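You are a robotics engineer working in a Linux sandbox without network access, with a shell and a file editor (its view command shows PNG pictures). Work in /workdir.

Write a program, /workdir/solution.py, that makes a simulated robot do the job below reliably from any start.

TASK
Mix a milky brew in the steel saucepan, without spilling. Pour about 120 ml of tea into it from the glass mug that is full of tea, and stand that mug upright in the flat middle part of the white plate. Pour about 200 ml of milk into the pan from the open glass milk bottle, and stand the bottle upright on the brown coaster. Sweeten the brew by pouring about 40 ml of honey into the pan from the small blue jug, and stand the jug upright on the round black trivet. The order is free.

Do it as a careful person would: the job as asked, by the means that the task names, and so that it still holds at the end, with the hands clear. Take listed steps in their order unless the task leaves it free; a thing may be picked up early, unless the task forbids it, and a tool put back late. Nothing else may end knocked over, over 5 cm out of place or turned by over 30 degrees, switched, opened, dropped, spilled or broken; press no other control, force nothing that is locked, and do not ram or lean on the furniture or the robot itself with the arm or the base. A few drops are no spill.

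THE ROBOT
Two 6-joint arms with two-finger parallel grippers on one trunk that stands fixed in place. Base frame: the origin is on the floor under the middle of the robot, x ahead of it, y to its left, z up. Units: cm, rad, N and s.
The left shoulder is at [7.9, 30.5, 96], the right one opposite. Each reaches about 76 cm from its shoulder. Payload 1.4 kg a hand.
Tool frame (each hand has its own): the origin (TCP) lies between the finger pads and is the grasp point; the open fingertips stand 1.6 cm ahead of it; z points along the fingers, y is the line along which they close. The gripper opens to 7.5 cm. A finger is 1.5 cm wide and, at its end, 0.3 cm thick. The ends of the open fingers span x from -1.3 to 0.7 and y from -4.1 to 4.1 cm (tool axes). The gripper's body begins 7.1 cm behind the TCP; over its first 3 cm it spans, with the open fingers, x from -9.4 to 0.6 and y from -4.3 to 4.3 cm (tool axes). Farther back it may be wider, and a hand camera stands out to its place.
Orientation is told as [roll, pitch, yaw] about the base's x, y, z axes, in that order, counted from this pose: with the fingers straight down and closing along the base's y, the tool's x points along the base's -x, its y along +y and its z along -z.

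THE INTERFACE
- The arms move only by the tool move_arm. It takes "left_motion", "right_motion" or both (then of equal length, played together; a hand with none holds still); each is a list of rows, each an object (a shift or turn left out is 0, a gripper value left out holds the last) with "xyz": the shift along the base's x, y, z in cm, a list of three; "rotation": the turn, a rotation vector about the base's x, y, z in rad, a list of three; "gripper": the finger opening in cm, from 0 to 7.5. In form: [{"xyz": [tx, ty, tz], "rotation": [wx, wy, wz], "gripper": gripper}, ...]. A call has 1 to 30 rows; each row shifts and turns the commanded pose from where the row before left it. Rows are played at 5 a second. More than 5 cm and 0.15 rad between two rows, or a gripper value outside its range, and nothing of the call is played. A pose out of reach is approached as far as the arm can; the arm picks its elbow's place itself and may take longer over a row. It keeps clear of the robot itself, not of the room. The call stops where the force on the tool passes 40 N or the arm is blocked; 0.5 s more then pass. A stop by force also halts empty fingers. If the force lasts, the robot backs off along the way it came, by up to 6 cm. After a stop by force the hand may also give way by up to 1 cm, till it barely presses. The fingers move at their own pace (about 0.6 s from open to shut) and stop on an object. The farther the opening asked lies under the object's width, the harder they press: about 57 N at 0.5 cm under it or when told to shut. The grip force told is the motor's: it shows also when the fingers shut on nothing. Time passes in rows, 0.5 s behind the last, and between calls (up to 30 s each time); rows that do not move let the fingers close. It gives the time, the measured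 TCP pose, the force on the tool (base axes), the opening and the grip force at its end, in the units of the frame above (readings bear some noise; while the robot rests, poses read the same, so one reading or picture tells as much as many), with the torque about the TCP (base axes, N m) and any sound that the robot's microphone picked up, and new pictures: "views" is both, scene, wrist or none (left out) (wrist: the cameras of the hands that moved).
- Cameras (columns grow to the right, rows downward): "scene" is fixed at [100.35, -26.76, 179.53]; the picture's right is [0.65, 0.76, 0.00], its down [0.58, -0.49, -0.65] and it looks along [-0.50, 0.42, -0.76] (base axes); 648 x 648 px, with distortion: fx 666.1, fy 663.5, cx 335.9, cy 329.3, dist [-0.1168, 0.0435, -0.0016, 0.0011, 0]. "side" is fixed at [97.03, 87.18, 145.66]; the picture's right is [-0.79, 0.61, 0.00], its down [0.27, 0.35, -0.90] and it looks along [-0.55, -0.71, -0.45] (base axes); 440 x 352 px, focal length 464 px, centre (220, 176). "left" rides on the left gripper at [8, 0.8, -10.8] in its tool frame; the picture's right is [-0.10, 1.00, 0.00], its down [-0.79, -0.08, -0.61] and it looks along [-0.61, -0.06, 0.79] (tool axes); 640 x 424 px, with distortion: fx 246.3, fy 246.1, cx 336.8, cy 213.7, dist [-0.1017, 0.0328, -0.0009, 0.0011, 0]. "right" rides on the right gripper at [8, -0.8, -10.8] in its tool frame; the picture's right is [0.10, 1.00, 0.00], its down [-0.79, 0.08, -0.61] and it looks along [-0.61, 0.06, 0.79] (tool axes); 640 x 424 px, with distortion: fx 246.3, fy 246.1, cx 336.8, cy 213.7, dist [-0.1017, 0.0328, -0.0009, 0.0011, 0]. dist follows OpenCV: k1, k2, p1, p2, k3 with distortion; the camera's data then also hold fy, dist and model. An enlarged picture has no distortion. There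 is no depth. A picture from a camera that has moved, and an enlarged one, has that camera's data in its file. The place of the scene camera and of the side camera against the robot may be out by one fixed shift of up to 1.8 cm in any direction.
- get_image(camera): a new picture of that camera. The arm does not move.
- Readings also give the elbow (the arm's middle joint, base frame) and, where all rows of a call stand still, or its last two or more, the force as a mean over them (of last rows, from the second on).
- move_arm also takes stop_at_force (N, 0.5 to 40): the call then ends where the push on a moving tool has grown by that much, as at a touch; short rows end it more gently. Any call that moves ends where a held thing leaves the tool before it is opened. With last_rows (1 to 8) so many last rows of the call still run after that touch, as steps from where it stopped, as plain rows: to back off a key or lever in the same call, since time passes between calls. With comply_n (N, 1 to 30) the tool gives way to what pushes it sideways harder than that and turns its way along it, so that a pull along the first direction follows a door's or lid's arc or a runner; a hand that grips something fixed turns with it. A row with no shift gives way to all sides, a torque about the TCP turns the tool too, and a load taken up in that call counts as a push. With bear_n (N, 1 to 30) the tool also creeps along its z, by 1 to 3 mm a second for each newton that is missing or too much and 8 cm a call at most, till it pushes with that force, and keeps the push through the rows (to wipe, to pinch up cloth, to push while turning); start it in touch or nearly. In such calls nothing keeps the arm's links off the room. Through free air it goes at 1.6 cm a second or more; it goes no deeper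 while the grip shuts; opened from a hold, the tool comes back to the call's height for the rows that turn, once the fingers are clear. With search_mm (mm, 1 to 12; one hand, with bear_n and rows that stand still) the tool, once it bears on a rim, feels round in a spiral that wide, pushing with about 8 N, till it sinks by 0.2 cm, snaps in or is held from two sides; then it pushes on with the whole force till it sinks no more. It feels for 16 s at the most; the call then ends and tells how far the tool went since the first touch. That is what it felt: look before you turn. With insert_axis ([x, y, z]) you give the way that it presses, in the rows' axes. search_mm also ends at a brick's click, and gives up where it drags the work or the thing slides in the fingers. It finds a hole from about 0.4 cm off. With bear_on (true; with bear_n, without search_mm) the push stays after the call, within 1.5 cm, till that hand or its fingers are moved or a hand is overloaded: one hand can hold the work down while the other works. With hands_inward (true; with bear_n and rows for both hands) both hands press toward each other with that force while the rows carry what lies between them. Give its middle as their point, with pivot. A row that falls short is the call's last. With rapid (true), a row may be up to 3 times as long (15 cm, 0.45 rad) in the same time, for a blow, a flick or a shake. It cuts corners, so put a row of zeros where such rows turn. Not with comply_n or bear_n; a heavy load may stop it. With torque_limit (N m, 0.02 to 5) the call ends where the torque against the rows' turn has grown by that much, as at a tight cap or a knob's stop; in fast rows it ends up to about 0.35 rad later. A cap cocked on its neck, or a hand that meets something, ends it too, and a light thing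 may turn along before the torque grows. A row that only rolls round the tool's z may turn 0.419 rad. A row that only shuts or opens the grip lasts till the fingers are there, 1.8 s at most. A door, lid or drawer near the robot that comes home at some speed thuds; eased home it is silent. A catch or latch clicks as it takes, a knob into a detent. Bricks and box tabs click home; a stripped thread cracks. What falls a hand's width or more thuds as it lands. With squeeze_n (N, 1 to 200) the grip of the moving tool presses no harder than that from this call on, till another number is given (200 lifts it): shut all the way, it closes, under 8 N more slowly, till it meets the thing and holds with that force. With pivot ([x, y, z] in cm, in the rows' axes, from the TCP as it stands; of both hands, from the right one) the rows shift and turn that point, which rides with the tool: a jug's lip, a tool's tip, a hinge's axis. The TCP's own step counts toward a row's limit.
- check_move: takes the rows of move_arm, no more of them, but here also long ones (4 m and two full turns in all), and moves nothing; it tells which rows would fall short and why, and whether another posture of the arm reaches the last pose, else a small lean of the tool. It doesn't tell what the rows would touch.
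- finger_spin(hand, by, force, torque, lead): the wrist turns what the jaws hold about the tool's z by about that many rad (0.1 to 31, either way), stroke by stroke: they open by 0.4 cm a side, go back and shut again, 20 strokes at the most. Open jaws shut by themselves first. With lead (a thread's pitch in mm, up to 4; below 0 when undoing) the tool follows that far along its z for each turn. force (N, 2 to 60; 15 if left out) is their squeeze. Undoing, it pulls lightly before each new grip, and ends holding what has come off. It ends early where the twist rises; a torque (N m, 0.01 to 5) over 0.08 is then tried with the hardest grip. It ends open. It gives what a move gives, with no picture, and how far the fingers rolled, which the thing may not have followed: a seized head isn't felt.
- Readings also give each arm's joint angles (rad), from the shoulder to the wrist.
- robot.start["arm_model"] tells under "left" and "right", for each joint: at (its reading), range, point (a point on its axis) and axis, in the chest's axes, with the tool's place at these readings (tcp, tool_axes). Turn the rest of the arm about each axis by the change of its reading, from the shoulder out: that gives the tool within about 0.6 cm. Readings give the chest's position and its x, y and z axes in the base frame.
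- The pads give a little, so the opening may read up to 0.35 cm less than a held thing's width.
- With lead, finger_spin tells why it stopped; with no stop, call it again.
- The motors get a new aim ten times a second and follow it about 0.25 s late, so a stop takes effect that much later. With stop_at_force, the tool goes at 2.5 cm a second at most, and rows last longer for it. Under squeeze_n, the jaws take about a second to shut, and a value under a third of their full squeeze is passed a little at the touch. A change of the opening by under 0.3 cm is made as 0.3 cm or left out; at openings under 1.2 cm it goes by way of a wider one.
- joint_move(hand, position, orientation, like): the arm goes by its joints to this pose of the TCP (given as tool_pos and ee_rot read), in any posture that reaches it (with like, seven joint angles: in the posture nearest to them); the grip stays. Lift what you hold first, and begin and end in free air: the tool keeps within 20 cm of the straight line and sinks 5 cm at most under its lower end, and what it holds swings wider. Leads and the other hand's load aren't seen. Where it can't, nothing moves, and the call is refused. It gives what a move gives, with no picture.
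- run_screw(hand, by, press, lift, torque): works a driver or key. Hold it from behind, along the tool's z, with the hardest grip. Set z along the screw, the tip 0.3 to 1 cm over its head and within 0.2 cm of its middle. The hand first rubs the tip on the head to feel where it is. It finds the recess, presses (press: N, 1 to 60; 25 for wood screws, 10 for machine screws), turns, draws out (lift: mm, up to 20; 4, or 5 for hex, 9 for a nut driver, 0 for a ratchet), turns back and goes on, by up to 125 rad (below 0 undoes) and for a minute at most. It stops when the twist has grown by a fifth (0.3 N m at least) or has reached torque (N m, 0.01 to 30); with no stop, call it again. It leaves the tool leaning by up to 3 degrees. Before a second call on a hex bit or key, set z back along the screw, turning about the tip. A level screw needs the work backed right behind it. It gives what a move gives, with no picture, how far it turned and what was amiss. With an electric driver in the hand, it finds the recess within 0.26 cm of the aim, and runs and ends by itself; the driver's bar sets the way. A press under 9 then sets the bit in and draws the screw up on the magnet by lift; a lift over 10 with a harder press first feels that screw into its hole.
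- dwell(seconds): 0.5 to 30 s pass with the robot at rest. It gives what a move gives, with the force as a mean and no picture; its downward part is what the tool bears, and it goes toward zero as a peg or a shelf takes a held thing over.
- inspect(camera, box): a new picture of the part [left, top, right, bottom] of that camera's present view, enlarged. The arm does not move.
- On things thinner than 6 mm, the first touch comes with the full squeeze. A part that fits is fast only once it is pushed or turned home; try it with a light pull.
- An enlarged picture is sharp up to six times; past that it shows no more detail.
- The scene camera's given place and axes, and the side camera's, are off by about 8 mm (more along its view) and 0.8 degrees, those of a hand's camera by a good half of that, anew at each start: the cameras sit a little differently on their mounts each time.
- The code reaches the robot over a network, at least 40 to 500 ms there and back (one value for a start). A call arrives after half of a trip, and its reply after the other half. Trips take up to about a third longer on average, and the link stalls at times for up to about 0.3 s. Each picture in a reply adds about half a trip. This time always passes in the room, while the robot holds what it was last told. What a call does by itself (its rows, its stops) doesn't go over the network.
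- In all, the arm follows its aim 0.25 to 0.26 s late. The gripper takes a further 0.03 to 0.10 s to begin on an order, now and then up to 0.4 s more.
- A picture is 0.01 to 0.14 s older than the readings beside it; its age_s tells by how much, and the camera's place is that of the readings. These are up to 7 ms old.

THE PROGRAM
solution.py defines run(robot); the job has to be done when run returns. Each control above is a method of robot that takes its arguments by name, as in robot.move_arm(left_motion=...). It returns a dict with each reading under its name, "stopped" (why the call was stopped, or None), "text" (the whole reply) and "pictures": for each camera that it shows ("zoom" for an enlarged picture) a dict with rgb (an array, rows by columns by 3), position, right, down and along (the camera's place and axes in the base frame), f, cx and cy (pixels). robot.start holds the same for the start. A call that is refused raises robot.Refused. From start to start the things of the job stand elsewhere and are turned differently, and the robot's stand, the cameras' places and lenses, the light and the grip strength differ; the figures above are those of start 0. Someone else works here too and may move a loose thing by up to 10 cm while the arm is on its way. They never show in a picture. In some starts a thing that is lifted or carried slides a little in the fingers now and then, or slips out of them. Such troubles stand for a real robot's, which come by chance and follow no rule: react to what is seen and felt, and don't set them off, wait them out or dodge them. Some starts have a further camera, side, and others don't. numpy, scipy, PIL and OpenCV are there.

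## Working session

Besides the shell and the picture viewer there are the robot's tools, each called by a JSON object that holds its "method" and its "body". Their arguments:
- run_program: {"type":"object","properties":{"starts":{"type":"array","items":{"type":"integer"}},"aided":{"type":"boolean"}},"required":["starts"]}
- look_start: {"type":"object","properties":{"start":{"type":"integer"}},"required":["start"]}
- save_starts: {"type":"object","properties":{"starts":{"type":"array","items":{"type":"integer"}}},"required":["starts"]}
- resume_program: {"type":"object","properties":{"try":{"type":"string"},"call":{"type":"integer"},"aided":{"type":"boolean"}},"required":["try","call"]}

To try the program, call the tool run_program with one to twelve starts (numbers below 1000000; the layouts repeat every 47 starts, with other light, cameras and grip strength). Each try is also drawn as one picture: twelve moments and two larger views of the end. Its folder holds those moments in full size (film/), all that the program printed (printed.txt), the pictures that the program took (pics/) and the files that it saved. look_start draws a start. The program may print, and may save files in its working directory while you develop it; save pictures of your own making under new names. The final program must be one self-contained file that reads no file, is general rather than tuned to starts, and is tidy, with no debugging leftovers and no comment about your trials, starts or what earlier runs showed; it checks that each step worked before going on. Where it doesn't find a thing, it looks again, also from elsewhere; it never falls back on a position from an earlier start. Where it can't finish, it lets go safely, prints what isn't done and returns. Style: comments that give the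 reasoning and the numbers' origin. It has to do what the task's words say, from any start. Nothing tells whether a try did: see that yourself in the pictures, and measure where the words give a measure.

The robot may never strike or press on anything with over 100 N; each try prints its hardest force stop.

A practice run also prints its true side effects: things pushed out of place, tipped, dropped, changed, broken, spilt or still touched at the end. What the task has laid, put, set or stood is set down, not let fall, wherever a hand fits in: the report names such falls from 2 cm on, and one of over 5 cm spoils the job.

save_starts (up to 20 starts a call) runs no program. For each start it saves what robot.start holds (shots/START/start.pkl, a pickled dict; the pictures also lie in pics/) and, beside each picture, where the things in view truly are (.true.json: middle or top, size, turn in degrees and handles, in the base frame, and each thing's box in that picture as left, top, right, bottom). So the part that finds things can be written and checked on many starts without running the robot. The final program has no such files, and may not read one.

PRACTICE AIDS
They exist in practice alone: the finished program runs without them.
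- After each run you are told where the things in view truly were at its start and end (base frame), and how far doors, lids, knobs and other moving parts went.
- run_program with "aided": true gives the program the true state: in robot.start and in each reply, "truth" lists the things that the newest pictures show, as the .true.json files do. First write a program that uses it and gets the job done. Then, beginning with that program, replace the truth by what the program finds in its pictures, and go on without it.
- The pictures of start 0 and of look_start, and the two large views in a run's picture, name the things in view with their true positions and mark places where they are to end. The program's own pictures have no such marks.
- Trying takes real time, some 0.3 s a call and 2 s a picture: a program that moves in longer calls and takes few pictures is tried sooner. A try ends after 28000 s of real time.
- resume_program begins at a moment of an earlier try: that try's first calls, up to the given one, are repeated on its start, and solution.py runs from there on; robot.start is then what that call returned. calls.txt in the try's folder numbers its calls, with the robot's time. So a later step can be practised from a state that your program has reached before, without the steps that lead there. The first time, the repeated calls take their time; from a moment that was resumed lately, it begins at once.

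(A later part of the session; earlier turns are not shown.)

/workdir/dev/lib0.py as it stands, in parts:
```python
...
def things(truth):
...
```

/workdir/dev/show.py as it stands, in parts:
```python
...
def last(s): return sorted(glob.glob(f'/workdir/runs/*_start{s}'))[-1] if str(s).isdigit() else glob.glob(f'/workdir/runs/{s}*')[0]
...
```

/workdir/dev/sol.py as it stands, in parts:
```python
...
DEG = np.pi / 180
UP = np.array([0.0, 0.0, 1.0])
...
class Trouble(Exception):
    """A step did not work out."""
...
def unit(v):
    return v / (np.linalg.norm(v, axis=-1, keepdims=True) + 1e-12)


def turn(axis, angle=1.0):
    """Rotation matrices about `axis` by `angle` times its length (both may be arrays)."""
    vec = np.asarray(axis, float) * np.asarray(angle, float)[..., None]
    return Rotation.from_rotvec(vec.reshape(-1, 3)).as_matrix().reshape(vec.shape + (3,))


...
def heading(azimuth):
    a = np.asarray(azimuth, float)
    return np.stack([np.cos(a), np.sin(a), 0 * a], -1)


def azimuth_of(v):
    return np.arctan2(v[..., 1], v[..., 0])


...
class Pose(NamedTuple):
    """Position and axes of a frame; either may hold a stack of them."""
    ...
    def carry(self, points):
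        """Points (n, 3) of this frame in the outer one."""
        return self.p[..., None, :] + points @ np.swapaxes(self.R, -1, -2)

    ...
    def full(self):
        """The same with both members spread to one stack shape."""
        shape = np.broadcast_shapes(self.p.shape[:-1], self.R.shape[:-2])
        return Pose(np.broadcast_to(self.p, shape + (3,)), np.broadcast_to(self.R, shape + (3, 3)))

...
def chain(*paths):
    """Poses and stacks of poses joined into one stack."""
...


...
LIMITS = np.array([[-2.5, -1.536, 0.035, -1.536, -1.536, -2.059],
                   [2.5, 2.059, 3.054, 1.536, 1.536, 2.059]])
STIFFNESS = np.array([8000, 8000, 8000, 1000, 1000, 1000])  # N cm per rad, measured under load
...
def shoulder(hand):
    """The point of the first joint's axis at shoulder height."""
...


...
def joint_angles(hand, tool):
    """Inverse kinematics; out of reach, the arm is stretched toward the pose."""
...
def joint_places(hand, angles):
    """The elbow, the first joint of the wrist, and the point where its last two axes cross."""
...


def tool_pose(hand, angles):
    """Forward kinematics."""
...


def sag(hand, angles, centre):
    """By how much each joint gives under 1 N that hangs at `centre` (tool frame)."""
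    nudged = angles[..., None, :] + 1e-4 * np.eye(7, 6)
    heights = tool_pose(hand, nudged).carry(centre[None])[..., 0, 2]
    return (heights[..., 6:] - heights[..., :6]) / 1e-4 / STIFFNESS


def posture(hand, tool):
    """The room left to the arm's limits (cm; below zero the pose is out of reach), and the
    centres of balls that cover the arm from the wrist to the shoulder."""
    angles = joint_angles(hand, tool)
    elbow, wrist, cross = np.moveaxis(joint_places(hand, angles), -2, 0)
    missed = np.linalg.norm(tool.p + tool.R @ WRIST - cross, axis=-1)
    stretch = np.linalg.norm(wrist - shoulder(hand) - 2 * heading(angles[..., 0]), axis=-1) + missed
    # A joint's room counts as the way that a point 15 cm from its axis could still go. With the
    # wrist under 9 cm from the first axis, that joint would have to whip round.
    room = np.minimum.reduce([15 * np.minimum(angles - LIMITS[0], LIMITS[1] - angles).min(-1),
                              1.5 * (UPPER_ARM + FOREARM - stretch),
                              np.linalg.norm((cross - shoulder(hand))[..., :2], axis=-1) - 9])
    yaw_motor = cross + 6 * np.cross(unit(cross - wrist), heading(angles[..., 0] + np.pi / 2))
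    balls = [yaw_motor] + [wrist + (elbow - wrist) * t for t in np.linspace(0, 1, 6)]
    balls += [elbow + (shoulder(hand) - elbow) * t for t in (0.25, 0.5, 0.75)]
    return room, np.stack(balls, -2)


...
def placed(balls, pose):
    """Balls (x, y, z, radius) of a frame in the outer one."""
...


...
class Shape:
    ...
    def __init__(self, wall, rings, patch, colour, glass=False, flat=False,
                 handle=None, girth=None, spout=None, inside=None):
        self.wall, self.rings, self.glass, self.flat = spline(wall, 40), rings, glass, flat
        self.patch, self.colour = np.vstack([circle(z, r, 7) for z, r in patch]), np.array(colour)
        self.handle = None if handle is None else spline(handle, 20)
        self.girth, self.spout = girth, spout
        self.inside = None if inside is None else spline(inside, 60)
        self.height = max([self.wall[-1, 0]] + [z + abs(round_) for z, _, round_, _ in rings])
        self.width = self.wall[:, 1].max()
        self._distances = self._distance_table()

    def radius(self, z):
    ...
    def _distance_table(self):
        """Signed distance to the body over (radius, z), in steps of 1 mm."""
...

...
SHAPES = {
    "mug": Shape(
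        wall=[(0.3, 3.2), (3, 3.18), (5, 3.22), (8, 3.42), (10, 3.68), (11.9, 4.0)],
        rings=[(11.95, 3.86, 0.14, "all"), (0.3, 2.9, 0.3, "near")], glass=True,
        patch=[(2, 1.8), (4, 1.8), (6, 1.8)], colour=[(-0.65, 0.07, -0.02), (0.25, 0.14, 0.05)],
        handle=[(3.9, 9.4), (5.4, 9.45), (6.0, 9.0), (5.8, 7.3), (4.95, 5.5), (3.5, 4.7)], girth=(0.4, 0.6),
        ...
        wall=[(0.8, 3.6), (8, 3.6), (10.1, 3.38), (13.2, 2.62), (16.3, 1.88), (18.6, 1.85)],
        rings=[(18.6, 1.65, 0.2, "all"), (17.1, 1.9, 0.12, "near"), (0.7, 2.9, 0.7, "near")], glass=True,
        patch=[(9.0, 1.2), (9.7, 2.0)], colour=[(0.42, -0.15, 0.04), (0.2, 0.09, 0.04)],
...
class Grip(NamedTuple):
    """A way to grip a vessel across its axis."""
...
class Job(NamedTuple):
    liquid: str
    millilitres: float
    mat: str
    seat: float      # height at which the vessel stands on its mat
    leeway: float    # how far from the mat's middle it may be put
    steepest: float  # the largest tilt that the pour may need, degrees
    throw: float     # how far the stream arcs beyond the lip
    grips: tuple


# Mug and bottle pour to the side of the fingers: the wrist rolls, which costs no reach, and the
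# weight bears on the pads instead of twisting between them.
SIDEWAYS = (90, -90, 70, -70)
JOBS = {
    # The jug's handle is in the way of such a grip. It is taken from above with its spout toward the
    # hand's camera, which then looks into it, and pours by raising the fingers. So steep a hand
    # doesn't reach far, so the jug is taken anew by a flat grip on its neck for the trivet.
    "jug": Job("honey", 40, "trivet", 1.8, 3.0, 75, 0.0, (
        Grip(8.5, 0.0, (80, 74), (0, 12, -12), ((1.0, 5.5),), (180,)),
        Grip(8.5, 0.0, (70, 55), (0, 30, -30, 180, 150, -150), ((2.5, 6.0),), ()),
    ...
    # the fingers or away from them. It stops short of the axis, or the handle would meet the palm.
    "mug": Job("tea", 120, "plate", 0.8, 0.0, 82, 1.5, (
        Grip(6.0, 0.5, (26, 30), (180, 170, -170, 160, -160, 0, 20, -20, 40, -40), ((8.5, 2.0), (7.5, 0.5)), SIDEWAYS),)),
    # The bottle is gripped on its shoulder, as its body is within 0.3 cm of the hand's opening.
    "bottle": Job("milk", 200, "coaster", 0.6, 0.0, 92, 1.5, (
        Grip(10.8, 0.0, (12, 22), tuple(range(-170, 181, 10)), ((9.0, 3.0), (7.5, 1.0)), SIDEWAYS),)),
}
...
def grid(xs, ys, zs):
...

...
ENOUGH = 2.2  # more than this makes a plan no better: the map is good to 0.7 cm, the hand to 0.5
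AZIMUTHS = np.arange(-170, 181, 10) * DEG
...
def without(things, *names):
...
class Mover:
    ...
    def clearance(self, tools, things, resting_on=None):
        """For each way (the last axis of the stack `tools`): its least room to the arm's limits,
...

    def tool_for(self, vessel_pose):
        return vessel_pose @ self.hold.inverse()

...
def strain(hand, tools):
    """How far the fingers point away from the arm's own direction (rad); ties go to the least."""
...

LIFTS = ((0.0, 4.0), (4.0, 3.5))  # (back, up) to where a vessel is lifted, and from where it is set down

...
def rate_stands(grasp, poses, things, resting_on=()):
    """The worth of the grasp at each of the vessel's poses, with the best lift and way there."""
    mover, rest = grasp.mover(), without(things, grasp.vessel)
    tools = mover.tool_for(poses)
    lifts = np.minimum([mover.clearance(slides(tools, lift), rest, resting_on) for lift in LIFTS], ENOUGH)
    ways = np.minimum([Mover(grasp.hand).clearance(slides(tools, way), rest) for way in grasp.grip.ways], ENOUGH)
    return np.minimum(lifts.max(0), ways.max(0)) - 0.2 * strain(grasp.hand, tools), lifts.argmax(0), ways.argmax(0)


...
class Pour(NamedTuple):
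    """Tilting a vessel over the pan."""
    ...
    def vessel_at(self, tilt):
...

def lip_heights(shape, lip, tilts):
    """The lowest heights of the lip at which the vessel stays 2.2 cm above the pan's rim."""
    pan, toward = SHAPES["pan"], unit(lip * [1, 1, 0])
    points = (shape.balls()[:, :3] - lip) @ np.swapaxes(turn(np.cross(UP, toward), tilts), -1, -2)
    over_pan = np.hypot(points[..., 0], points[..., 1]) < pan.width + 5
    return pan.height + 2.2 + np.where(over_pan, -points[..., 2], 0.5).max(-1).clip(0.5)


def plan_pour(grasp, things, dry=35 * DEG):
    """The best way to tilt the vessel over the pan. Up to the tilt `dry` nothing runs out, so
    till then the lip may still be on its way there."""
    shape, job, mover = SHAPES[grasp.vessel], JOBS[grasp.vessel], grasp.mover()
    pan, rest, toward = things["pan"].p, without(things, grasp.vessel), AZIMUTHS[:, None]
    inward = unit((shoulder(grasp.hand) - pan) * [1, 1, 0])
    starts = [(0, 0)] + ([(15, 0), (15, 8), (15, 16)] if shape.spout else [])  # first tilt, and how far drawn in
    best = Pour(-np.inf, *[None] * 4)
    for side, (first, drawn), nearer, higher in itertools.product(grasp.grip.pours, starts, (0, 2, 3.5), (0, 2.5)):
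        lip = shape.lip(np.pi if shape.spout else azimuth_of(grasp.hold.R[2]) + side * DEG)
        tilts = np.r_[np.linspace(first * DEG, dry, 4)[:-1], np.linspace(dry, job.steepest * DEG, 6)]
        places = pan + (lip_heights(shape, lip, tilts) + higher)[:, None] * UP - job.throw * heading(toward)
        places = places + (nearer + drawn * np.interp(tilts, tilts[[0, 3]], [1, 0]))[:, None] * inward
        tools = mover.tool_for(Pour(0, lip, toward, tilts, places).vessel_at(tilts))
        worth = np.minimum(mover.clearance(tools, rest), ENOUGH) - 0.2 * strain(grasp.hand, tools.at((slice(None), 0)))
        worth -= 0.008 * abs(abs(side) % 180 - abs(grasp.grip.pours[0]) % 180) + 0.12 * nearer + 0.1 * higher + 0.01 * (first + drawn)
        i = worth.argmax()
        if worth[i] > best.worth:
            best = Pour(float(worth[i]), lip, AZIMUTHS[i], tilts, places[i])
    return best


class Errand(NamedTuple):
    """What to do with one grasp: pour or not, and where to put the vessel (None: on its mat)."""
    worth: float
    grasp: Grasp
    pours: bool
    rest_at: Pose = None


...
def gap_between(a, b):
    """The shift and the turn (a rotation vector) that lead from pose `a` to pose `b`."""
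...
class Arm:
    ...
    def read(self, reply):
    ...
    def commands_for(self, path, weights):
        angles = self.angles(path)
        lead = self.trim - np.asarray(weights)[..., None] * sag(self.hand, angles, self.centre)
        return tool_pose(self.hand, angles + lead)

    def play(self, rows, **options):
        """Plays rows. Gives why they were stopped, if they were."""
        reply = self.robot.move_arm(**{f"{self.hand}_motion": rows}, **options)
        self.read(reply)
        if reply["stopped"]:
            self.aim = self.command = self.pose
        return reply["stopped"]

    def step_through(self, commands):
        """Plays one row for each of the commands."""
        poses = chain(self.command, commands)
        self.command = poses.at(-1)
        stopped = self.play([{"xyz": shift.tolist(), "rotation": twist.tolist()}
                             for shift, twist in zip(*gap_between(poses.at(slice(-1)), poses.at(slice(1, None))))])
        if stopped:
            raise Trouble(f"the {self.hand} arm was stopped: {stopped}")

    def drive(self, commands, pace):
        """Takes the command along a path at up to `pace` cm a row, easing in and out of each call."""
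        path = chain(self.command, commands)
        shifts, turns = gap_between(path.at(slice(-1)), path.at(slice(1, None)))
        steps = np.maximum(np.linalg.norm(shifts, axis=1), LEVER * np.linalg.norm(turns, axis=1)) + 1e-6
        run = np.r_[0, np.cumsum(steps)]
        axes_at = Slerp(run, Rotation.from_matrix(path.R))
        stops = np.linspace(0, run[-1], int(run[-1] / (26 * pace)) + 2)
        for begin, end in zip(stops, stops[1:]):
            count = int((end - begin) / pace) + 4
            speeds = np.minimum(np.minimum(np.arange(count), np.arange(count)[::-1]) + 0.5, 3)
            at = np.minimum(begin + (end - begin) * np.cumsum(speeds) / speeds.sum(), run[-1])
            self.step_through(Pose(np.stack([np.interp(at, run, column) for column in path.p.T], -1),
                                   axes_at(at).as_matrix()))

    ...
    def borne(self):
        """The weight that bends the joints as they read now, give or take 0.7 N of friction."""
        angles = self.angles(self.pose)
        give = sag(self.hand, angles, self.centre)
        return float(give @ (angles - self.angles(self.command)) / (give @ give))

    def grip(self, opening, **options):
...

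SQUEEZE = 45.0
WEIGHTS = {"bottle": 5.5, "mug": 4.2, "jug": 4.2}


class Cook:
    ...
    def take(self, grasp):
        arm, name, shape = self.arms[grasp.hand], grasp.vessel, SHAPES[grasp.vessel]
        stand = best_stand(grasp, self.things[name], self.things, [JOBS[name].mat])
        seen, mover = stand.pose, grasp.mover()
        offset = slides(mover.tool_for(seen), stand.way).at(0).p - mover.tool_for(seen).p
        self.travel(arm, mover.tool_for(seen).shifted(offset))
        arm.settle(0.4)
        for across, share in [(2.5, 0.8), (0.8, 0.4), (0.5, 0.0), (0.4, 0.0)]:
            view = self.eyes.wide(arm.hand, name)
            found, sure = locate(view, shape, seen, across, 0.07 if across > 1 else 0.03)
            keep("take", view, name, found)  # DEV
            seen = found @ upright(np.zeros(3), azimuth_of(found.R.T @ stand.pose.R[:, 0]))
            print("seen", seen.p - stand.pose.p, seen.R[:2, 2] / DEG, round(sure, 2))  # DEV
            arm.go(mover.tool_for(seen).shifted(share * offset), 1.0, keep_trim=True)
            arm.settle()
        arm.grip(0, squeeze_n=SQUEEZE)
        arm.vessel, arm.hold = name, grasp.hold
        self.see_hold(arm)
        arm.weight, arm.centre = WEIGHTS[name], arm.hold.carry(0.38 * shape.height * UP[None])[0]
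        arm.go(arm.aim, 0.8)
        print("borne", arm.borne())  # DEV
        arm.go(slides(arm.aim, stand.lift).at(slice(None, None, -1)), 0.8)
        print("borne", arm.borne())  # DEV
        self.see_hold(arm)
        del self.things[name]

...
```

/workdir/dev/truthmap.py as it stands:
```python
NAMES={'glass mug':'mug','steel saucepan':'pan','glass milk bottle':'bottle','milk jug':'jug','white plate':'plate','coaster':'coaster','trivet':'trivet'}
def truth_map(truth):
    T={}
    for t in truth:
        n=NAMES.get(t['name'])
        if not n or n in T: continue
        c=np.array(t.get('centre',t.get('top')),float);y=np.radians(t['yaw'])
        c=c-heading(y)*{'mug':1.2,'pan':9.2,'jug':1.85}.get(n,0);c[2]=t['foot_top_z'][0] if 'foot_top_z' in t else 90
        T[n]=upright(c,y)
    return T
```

```bash
cd /workdir/dev; export OMP_NUM_THREADS=1 OPENBLAS_NUM_THREADS=1; python3 - <<'E'
def edit(path,*pairs):
    s=open(path).read()
    for p in pairs:
        if len(p)==2:
            assert s.count(p[0])==1,(path,p[0],s.count(p[0]));s=s.replace(*p)
        else:
            a=s.index(p[0]);b=s.index(p[1],a) if p[1] else len(s);s=s[:a]+p[2]+s[b:]
    open(path,'w').write(s)
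import inspect
open('ed.py','w').write('''def edit(path,*pairs):
    path='/workdir/src/'+path if '/' not in path else path
    s=open(path).read()
    for p in pairs:
        if len(p)==2:
            assert s.count(p[0])==1,(path,p[0],s.count(p[0]));s=s.replace(*p)
        else:
            a=s.index(p[0]);b=s.index(p[1],a) if p[1] else len(s);s=s[:a]+p[2]+s[b:]
    open(path,'w').write(s)
''')
from ed import edit
edit('b_arm.py',('def sag(','def posture(','''def sag(hand, tool, centre):
    """By how much each joint gives under 1 N that hangs at `centre` (tool frame)."""
    tool, angles = tool.full(), joint_angles(hand, tool)
    elbow, wrist, cross = np.moveaxis(joint_places(hand, angles), -2, 0)
    across, first = heading(angles[..., 0] + np.pi / 2), shoulder(hand) + 2 * heading(angles[..., 0])
    axes = np.stack([0 * across + UP, across, across, across, np.cross(across, unit(cross - wrist)), tool.R[..., 2]], -2)
    levers = (tool.p + tool.R @ centre)[..., None, :] - np.stack([first, first, elbow, wrist, cross, cross], -2)
    return -np.cross(axes, levers)[..., 2] / STIFFNESS


'''),
('15 * np.minimum(angles - LIMITS[0]','22 * np.minimum(angles - LIMITS[0]'),
('a point 15 cm from its axis','a point 22 cm from its axis'))
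edit('c_shapes.py',
('rings=[(18.6, 1.65, 0.2, "all"), (17.1, 1.9, 0.12, "near"), (0.7, 2.9, 0.7, "near")], glass=True,',
 'rings=[(18.6, 1.65, 0.2, "all"), (17.1, 1.9, 0.12, "near"), (7.9, 3.6, 0.0, "near"), (0.7, 2.9, 0.7, "near")],\n        glass=True,'),
('    steepest: float  #','    grips: tuple','''    empty: float     # the vessel's own weight, N
    density: float   # N per ml
    usual: float     # about how much it holds at first, ml
    steepest: float  # the largest tilt that the pour may need, degrees
    throw: float     # how far the stream may have arced beyond the lip when it passes the pan's rim
'''),
('SIDEWAYS = (90, -90, 70, -70)','SIDEWAYS = (90, -90, 72, -72, 58, -58)'),
('Job("honey", 40, "trivet", 1.8, 3.0, 75, 0.0, (','Job("honey", 40, "trivet", 1.8, 3.0, 2.2, 0.0139, 160, 75, 0.5, ('),
('((1.0, 5.5),), (180,)),','((1.0, 5.5), (7.0, 2.0)), (180,)),'),
('Job("tea", 120, "plate", 0.8, 0.0, 82, 1.5, (','Job("tea", 120, "plate", 0.8, 0.0, 2.2, 0.0098, 205, 80, 2.5, ('),
('Job("milk", 200, "coaster", 0.6, 0.0, 92, 1.5, (','Job("milk", 200, "coaster", 0.6, 0.0, 3.8, 0.0101, 355, 94, 2.5, ('),
('Grip(10.8, 0.0, (12, 22),','Grip(10.8, 0.3, (22, 26, 30),'),
('''    grips: tuple
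''','''    grips: tuple

    def weight(self, volume=None):
        return self.empty + self.density * (self.usual if volume is None else volume)
'''),
('''        self._distances = self._distance_table()
''','''        self.centre = 0.36 * self.height * UP  # of gravity, about half full
        self._distances = self._distance_table()
'''))
edit('e_plan.py',
('''    def tool_for(self''','''    def overload(self, tools):
        """The cost of postures in which the load bends the hand down far. From about 15 degrees
        on, friction included, the robot takes itself for blocked and lets the hand sink."""
        give = sag(self.hand, tools, self.hold.carry(SHAPES[self.vessel].centre[None])[0])
        bent = JOBS[self.vessel].weight() * np.hypot(give[..., 1:4].sum(-1), give[..., 4])
        return 0.5 * np.maximum(bent / DEG - 11.5, 0)

    def tool_for(self'''),
('LIFTS = ((0.0, 4.0), (4.0, 3.5))','LIFTS = ((0.0, 4.0), (4.0, 3.5), (0.0, 2.5))'),
('''    return np.minimum(lifts.max(0), ways.max(0)) - 0.2 * strain(grasp.hand, tools), lifts.argmax(0), ways.argmax(0)''',
'''    worth = np.minimum(lifts.max(0), ways.max(0)) - 0.2 * strain(grasp.hand, tools) - mover.overload(tools)
    return worth, lifts.argmax(0), ways.argmax(0)'''),
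('def plan_pour(','class Errand','''def stream_gap(grasp, lip, tilts):
    """How far the middle of the falling stream stays from the hand."""
    pour = Pour(0, lip, 0.0, tilts, np.zeros((len(tilts), 3)))
    mover = grasp.mover()
    balls = placed(mover.balls, mover.tool_for(pour.vessel_at(tilts)))
    stream = grid([0], [0], -np.arange(10))
    return (np.linalg.norm(balls[..., None, :3] - stream, axis=-1) - balls[..., 3:]).min()


def plan_pour(grasp, things):
    """The best way to tilt the vessel over the pan. A weak flow clings to the wall and drips from
    the foot, so the lip goes past the pan's middle, as far as the stream's arc allows."""
    shape, job, mover = SHAPES[grasp.vessel], JOBS[grasp.vessel], grasp.mover()
    pan, rest, toward = things["pan"].p, without(things, grasp.vessel), AZIMUTHS[:, None]
    inward = unit((shoulder(grasp.hand) - pan) * [1, 1, 0])
    # A steep hand can't hold the jug upright over the pan: it comes there tilted a little already.
    starts = [(0, 0)] + ([(15, 0), (15, 8), (15, 16)] if shape.spout else [])  # first tilt, and how far drawn in
    best = Pour(-np.inf, *[None] * 4)
    for side, (first, drawn) in itertools.product(grasp.grip.pours, starts):
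        lip = shape.lip(np.pi if shape.spout else azimuth_of(grasp.hold.R[2]) + side * DEG)
        tilts = np.r_[np.linspace(first * DEG, DRY, 4)[:-1], np.linspace(DRY, job.steepest * DEG, 6)]
        # The farther a grip's own lip is from its first choice, the more the weight twists the grip.
        cost = 0.008 * abs(abs(side) - abs(grasp.grip.pours[0])) + 0.01 * (first + drawn)
        cost += 0.6 * max(2.5 - stream_gap(grasp, lip, tilts[-3:]), 0)
        for nearer, higher in itertools.product((0, 2, 3.5), (0, 2.5)):
            if ENOUGH - cost - 0.12 * nearer - 0.1 * higher < best.worth:
                continue
            ahead = nearer * heading(toward) @ inward
            past = min(np.sqrt(LANDING ** 2 - nearer ** 2) - job.throw, 2.5) - np.maximum(ahead, 0)
            places = pan + (lip_heights(shape, lip, tilts) + higher)[:, None] * UP + past[..., None] * heading(toward)
            places = places + (nearer + drawn * np.interp(tilts, tilts[[0, 3]], [1, 0]))[:, None] * inward
            tools = mover.tool_for(Pour(0, lip, toward, tilts, places).vessel_at(tilts))
            worth = np.minimum(mover.clearance(tools, rest), ENOUGH) - 0.2 * strain(grasp.hand, tools).mean(-1)
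            worth -= cost + 0.12 * nearer + 0.1 * higher + mover.overload(tools).max(-1)
            i = worth.argmax()
            if worth[i] > best.worth:
                best = Pour(float(worth[i]), lip, AZIMUTHS[i], tilts, places[i])
    return best


'''),
('def lip_heights(','''DRY = 35 * DEG  # up to this tilt nothing runs out of any of the vessels
LANDING = 5.2   # the stream stays this near the pan's middle; the pan's inside radius is 8.7 cm


def lip_heights('''))
edit('f_robot.py',
('''        angles = self.angles(path)
        lead = self.trim - np.asarray(weights)[..., None] * sag(self.hand, angles, self.centre)
        return tool_pose(self.hand, angles + lead)''','''        lead = self.trim - np.asarray(weights)[..., None] * sag(self.hand, path, self.centre)
        return tool_pose(self.hand, self.angles(path) + lead)'''),
('    def play(self','    def drive(','''    def play(self, rows, **options):
        reply = self.robot.move_arm(**{f"{self.hand}_motion": rows}, **options)
        self.read(reply)
        if reply["stopped"]:
            # The command is now where the hand stood, and a load has pulled the hand down from there.
            self.aim, self.trim = self.pose, np.zeros(6)
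            self.command = self.commands_for(self.pose, self.weight)
            raise Trouble(f"the {self.hand} arm was stopped: {reply['stopped']}")

    def step_through(self, commands):
        """Plays one row for each of the commands. The robot rounds rows, so that is done here
        already, and each row makes up for the rounding of the last."""
        rows = []
        for command in zip(*chain(commands)):
            shift, twist = gap_between(self.command, Pose(*command))
            shift, twist = shift.round(2), twist.round(4)
            rows.append({"xyz": shift.tolist(), "rotation": twist.tolist()})
            self.command = Pose(self.command.p + shift, turn(twist) @ self.command.R)
        self.play(rows)

'''),
('''        angles = self.angles(self.pose)
        give = sag(self.hand, angles, self.centre)
        return float(give @ (angles - self.angles(self.command)) / (give @ give))''','''        give = sag(self.hand, self.pose, self.centre)
        return float(give @ (self.angles(self.pose) - self.angles(self.command)) / (give @ give))'''))
edit('g_cook.py',('SQUEEZE = 45.0\nWEIGHTS = {"bottle": 5.5, "mug": 4.2, "jug": 4.2}\n','SQUEEZE = 200.0\n'),
('WEIGHTS[name], arm.hold.carry(0.38 * shape.height * UP[None])[0]','JOBS[name].weight(), arm.hold.carry(shape.centre[None])[0]'))
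E
./build.sh; python3 - <<'E'
from sol import *
q=np.array([.2,.3,1.5,.1,.6,.9]);T=tool_pose('left',q);c=np.array([3,1,2.])
h=tool_pose('left',q+1e-5*np.eye(7,6)).carry(c[None])[:,0,2];print(sag('left',T,c),(h[6]-h[:6])/1e-5/STIFFNESS)
E
(python3 t4.py "range(0,24)" jug,mug,bottle > /tmp/a.txt & python3 t4.py "range(24,47)" jug,mug,bottle > /tmp/b.txt; wait); cat /tmp/a.txt /tmp/b.txt
```

```text
[-0.          0.00709609  0.00612087  0.02374847 -0.00168825 -0.00537688] [ 0.          0.0070961   0.00612087  0.02374841 -0.00168828 -0.0053769 ]
Still running in the background as job /tmp/bash_jobs.1000/8a5926737559 (pid 3771).
```

```bash
cd /workdir/dev; cat /tmp/a.txt /tmp/b.txt | cut -c1-260; ps aux | grep t4.py | head; wc -l src/*.py
```

```text
 0 | j 1.5 l p80 h12 t2.0 P1.9 | j 2.0 r p18 h-0 t2.0 M1.9 | m 1.6 l p26 h-160 t1.6 P2.0 M2.2 | b 1.5 l p30 h110 t2.1 P1.5 M2.1 25s
 1 | j -0.2 l p55 h-30 t2.1 | j -0.2 l p18 h-25 t2.2 | j -0.2 l p18 h-25 t2.2 | j -0.2 l p18 h-25 t2.2 | m 1.8 r p26 h-160 t1.7 P2.0 M2.2 | b 0.9 l p26 h20 t2.1 P0.9 M2.1 44s
 2 | j 1.1 r p18 h25 t2.2 | j 1.1 r p18 h-0 t2.2 | j 1.1 r p18 h-0 t2.2 | j 1.1 r p18 h-0 t2.2 | m 1.3 l p26 h-160 t1.3 P2.0 M2.2 | b 1.3 l p30 h140 t2.1 P1.3 M2.1 50s
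 3 | j 1.6 l p80 h12 t2.0 P2.0 | j 2.1 r p18 h-25 t2.1 M2.2 | m 1.6 l p26 h-160 t1.6 P2.0 M2.2 | b 1.7 l p30 h20 t2.0 P1.6 M2.1 31s
 4 | j -1.0 l p55 h150 t2.1 | j -1.0 l p74 h12 t-0.5 P1.0 | j -0.1 l p12 h25 t1.2 M-0.1 | m 1.6 l p26 h-160 t1.6 P2.0 M2.2 | b 0.9 l p26 h-0 t2.0 P0.9 M2.1 30s
 5 | j 1.0 l p55 h-30 t2.0 | j 1.1 l p18 h-25 t2.2 | j 1.1 l p18 h-25 t2.2 | j 1.1 l p18 h-25 t2.2 | m 1.1 r p30 h-170 t1.7 | m 1.7 l p26 h-170 t1.7 P2.0 M1.6 | b 1.3 l p30 h-110 t2.1 P1.3 M2.1 68s
 6 | j 1.0 r p18 h25 t2.1 | j 1.4 l p80 h12 t1.8 P1.9 | j 2.0 r p18 h-0 t2.1 M1.9 | m 1.6 l p26 h-160 t1.6 P2.0 M2.2 | b 1.5 l p30 h-90 t2.1 P1.5 M2.1 36s
 7 | j 1.0 r p18 h25 t2.2 | j 1.1 r p18 h25 t2.2 | j 1.1 r p18 h25 t2.2 | j 1.1 r p18 h25 t2.2 | m 1.3 l p26 h-160 t1.3 P2.0 M1.5 | b 1.3 l p30 h140 t2.1 P1.3 M2.1 57s
 8 | j -0.4 r p70 h30 t2.2 | j -0.4 r p70 h30 t2.2 | j -0.4 r p70 h30 t2.2 | j -0.4 r p70 h30 t2.2 | m 1.7 r p26 h-160 t1.7 P2.0 M2.2 | b 0.5 l p30 h180 t2.1 | b 0.5 l p26 h180 t2.1 | b 0.5 l p26 h180 t2.1 | b 0.5 l p26 h180 t2.1 65s
 9 | j 0.4 r p18 h25 t2.2 | j 0.9 l p80 h12 t1.5 P1.9 | j 1.3 l p12 h-0 t1.3 M1.6 | m 1.6 l p26 h-160 t1.6 P2.0 M2.2 | b 1.6 l p30 h-70 t2.1 P1.5 M2.1 35s
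10 | j 1.0 r p18 h25 t2.1 | j 1.1 r p18 h-0 t2.2 | j 1.1 r p18 h-0 t2.2 | j 1.1 r p18 h-0 t2.2 | m 0.9 l p26 h-160 t1.3 P2.0 | m 1.8 r p26 h160 t1.8 M2.2 | b 1.3 l p30 h140 t2.1 P1.3 M2.1 58s
11 | j -0.5 l p74 h-12 t1.3 P1.0 | j -0.1 l p12 h-25 t1.2 M-0.1 | m 1.6 l p26 h-160 t1.6 P2.0 M2.2 | b 0.9 l p22 h120 t2.0 P0.9 M2.1 20s
12 | j -0.1 l p74 h-12 t2.0 P0.7 | j 0.3 r p12 h-25 t1.1 M0.3 | m 1.6 l p26 h-160 t1.6 P2.0 M2.2 | b 1.0 l p22 h-150 t2.0 P0.9 M2.1 21s
13 | j 1.5 l p80 h12 t1.9 P1.9 | j 2.0 r p18 h-0 t2.1 M1.9 | m 1.6 l p26 h-160 t1.6 P2.0 M2.2 | b 1.5 l p30 h-160 t2.0 P1.5 M2.1 22s
14 | j -0.3 l p70 h-30 t2.1 | j -0.3 l p18 h-25 t2.2 | j -0.3 l p18 h-25 t2.2 | j -0.3 l p18 h-25 t2.2 | m 1.2 l p26 h-160 t1.6 P2.0 | m 1.8 r p26 h160 t1.7 M2.2 | b 0.9 l p26 h-30 t2.1 P0.9 M2.1 39s
24 | j 1.3 r p18 h25 t2.2 | j 1.5 l p80 h12 t1.9 P1.9 | j 2.2 r p18 h-25 t2.1 M2.2 | m 1.6 l p26 h-160 t1.6 P2.0 M2.2 | b 1.4 l p30 h70 t2.1 P1.4 M2.1 35s
25 | j -0.4 l p26 h-25 t2.1 | j -0.4 l p18 h-0 t2.2 | j -0.4 l p18 h-0 t2.2 | j -0.4 l p18 h-0 t2.2 | m -0.9 r p30 h180 t-0.8 P1.9 M2.2 | b 0.3 l p22 h40 t1.8 P0.2 M2.1 62s
26 | j 1.5 l p80 h-12 t1.9 P1.9 | j 2.0 r p18 h-160 t2.1 M1.9 | m 1.6 l p26 h-160 t1.6 P2.0 M2.2 | b 1.5 l p30 h80 t2.1 P1.5 M2.1 23s
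27 | j 1.0 r p18 h25 t2.1 | j 1.5 l p80 h12 t1.9 P1.9 | j 2.0 r p18 h-0 t2.1 M1.9 | m 1.6 l p26 h-160 t1.6 P2.0 M2.2 | b 1.5 l p30 h-40 t2.1 P1.5 M2.1 33s
28 | j 1.5 r p80 h-12 t2.1 P1.9 | j 2.1 r p18 h-25 t2.2 M2.1 | m 1.7 r p26 h-160 t1.7 P2.0 M2.2 | b 1.6 r p30 h-150 t1.8 P1.6 M2.1 28s
29 | j 1.0 l p55 h-30 t2.0 | j 1.1 l p18 h-25 t2.2 | j 1.1 l p18 h-25 t2.2 | j 1.1 l p18 h-25 t2.2 | m 0.9 r p30 h-170 t1.7 | m 1.5 l p26 h-170 t2.0 P2.0 | m 2.2 r p26 h160 t1.9 M2.2 | b 1.4 l p30 h60 t2.1 P1.3 M2.1 75s
30 | j 0.4 r p18 h-160 t2.2 | j 0.5 l p74 h-12 t0.9 P1.2 | j 1.3 l p12 h-0 t1.2 M1.6 | m 1.6 l p26 h-160 t1.6 P2.0 M2.2 | b 1.6 l p30 h90 t2.1 P1.5 M2.1 37s
31 | j 0.4 r p18 h-160 t2.2 | j 0.5 l p74 h-12 t0.9 P1.2 | j 1.3 l p12 h-0 t1.2 M1.6 | m 1.6 l p26 h-160 t1.6 P2.0 M2.2 | b 1.6 l p30 h30 t2.1 P1.5 M2.1 38s
32 | j 1.0 l p55 h-30 t2.0 | j 1.1 l p18 h-25 t2.2 | j 1.1 l p18 h-25 t2.2 | j 1.1 l p18 h-25 t2.2 | m 0.7 r p30 h-170 t1.7 | m 1.1 l p26 h-160 t1.6 P2.0 | m 1.7 r p26 h160 t1.7 M2.2 | b 1.3 l p30 h-120 t2.1 P1.3 M2.1 77s
33 | j 0.4 r p18 h-160 t2.1 | j 0.9 l p80 h-12 t1.3 P1.9 | j 1.3 r p12 h-0 t1.3 M1.5 | m 1.6 l p26 h-160 t1.6 P2.0 M2.2 | b 1.6 l p30 h-90 t2.1 P1.5 M2.1 33s
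34 | j 1.5 l p80 h-12 t1.9 P1.9 | j 2.0 r p18 h-0 t2.1 M1.9 | m 1.6 l p26 h-160 t1.6 P2.0 M2.2 | b 1.5 l p30 h-140 t2.0 P1.5 M2.1 21s
35 | j -1.0 r p18 h25 t2.2 | j -0.6 l p74 h12 t0.5 P1.0 | j -0.1 l p12 h25 t1.2 M-0.1 | m 1.6 l p26 h-160 t1.6 P2.0 M2.2 | b 0.9 l p22 h-70 t1.9 P0.9 M2.1 29s
36 | j 1.1 l p70 h30 t2.2 | j 1.1 l p70 h30 t2.2 | j 1.1 l p70 h30 t2.2 | j 1.1 l p70 h30 t2.2 | m 0.9 l p26 h-160 t1.3 P2.0 | m 1.8 r p30 h-170 t1.8 M2.2 | b 1.3 l p30 h-110 t2.1 P1.3 M2.1 62s
37 | j 1.0 l p55 h-30 t2.1 | j 1.1 l p70 h-30 t2.2 | j 1.1 l p70 h-30 t2.2 | j 1.1 l p70 h-30 t2.2 | m 1.2 l p26 h-160 t1.3 P2.0 M1.2 | b 1.3 l p30 h-100 t2.1 P1.3 M2.1 51s
agent     3905  0.0  0.0   4320  2624 ?        S    12:11   0:00 grep t4.pywc: 'src/*.py': No such file or directory
```

```bash
cd /workdir/dev; cat src/a_head.py src/b_arm.py src/c_shapes.py
```

```text
cat: src/a_head.py: No such file or directory
cat: src/b_arm.py: No such file or directory
cat: src/c_shapes.py: No such file or directory
```

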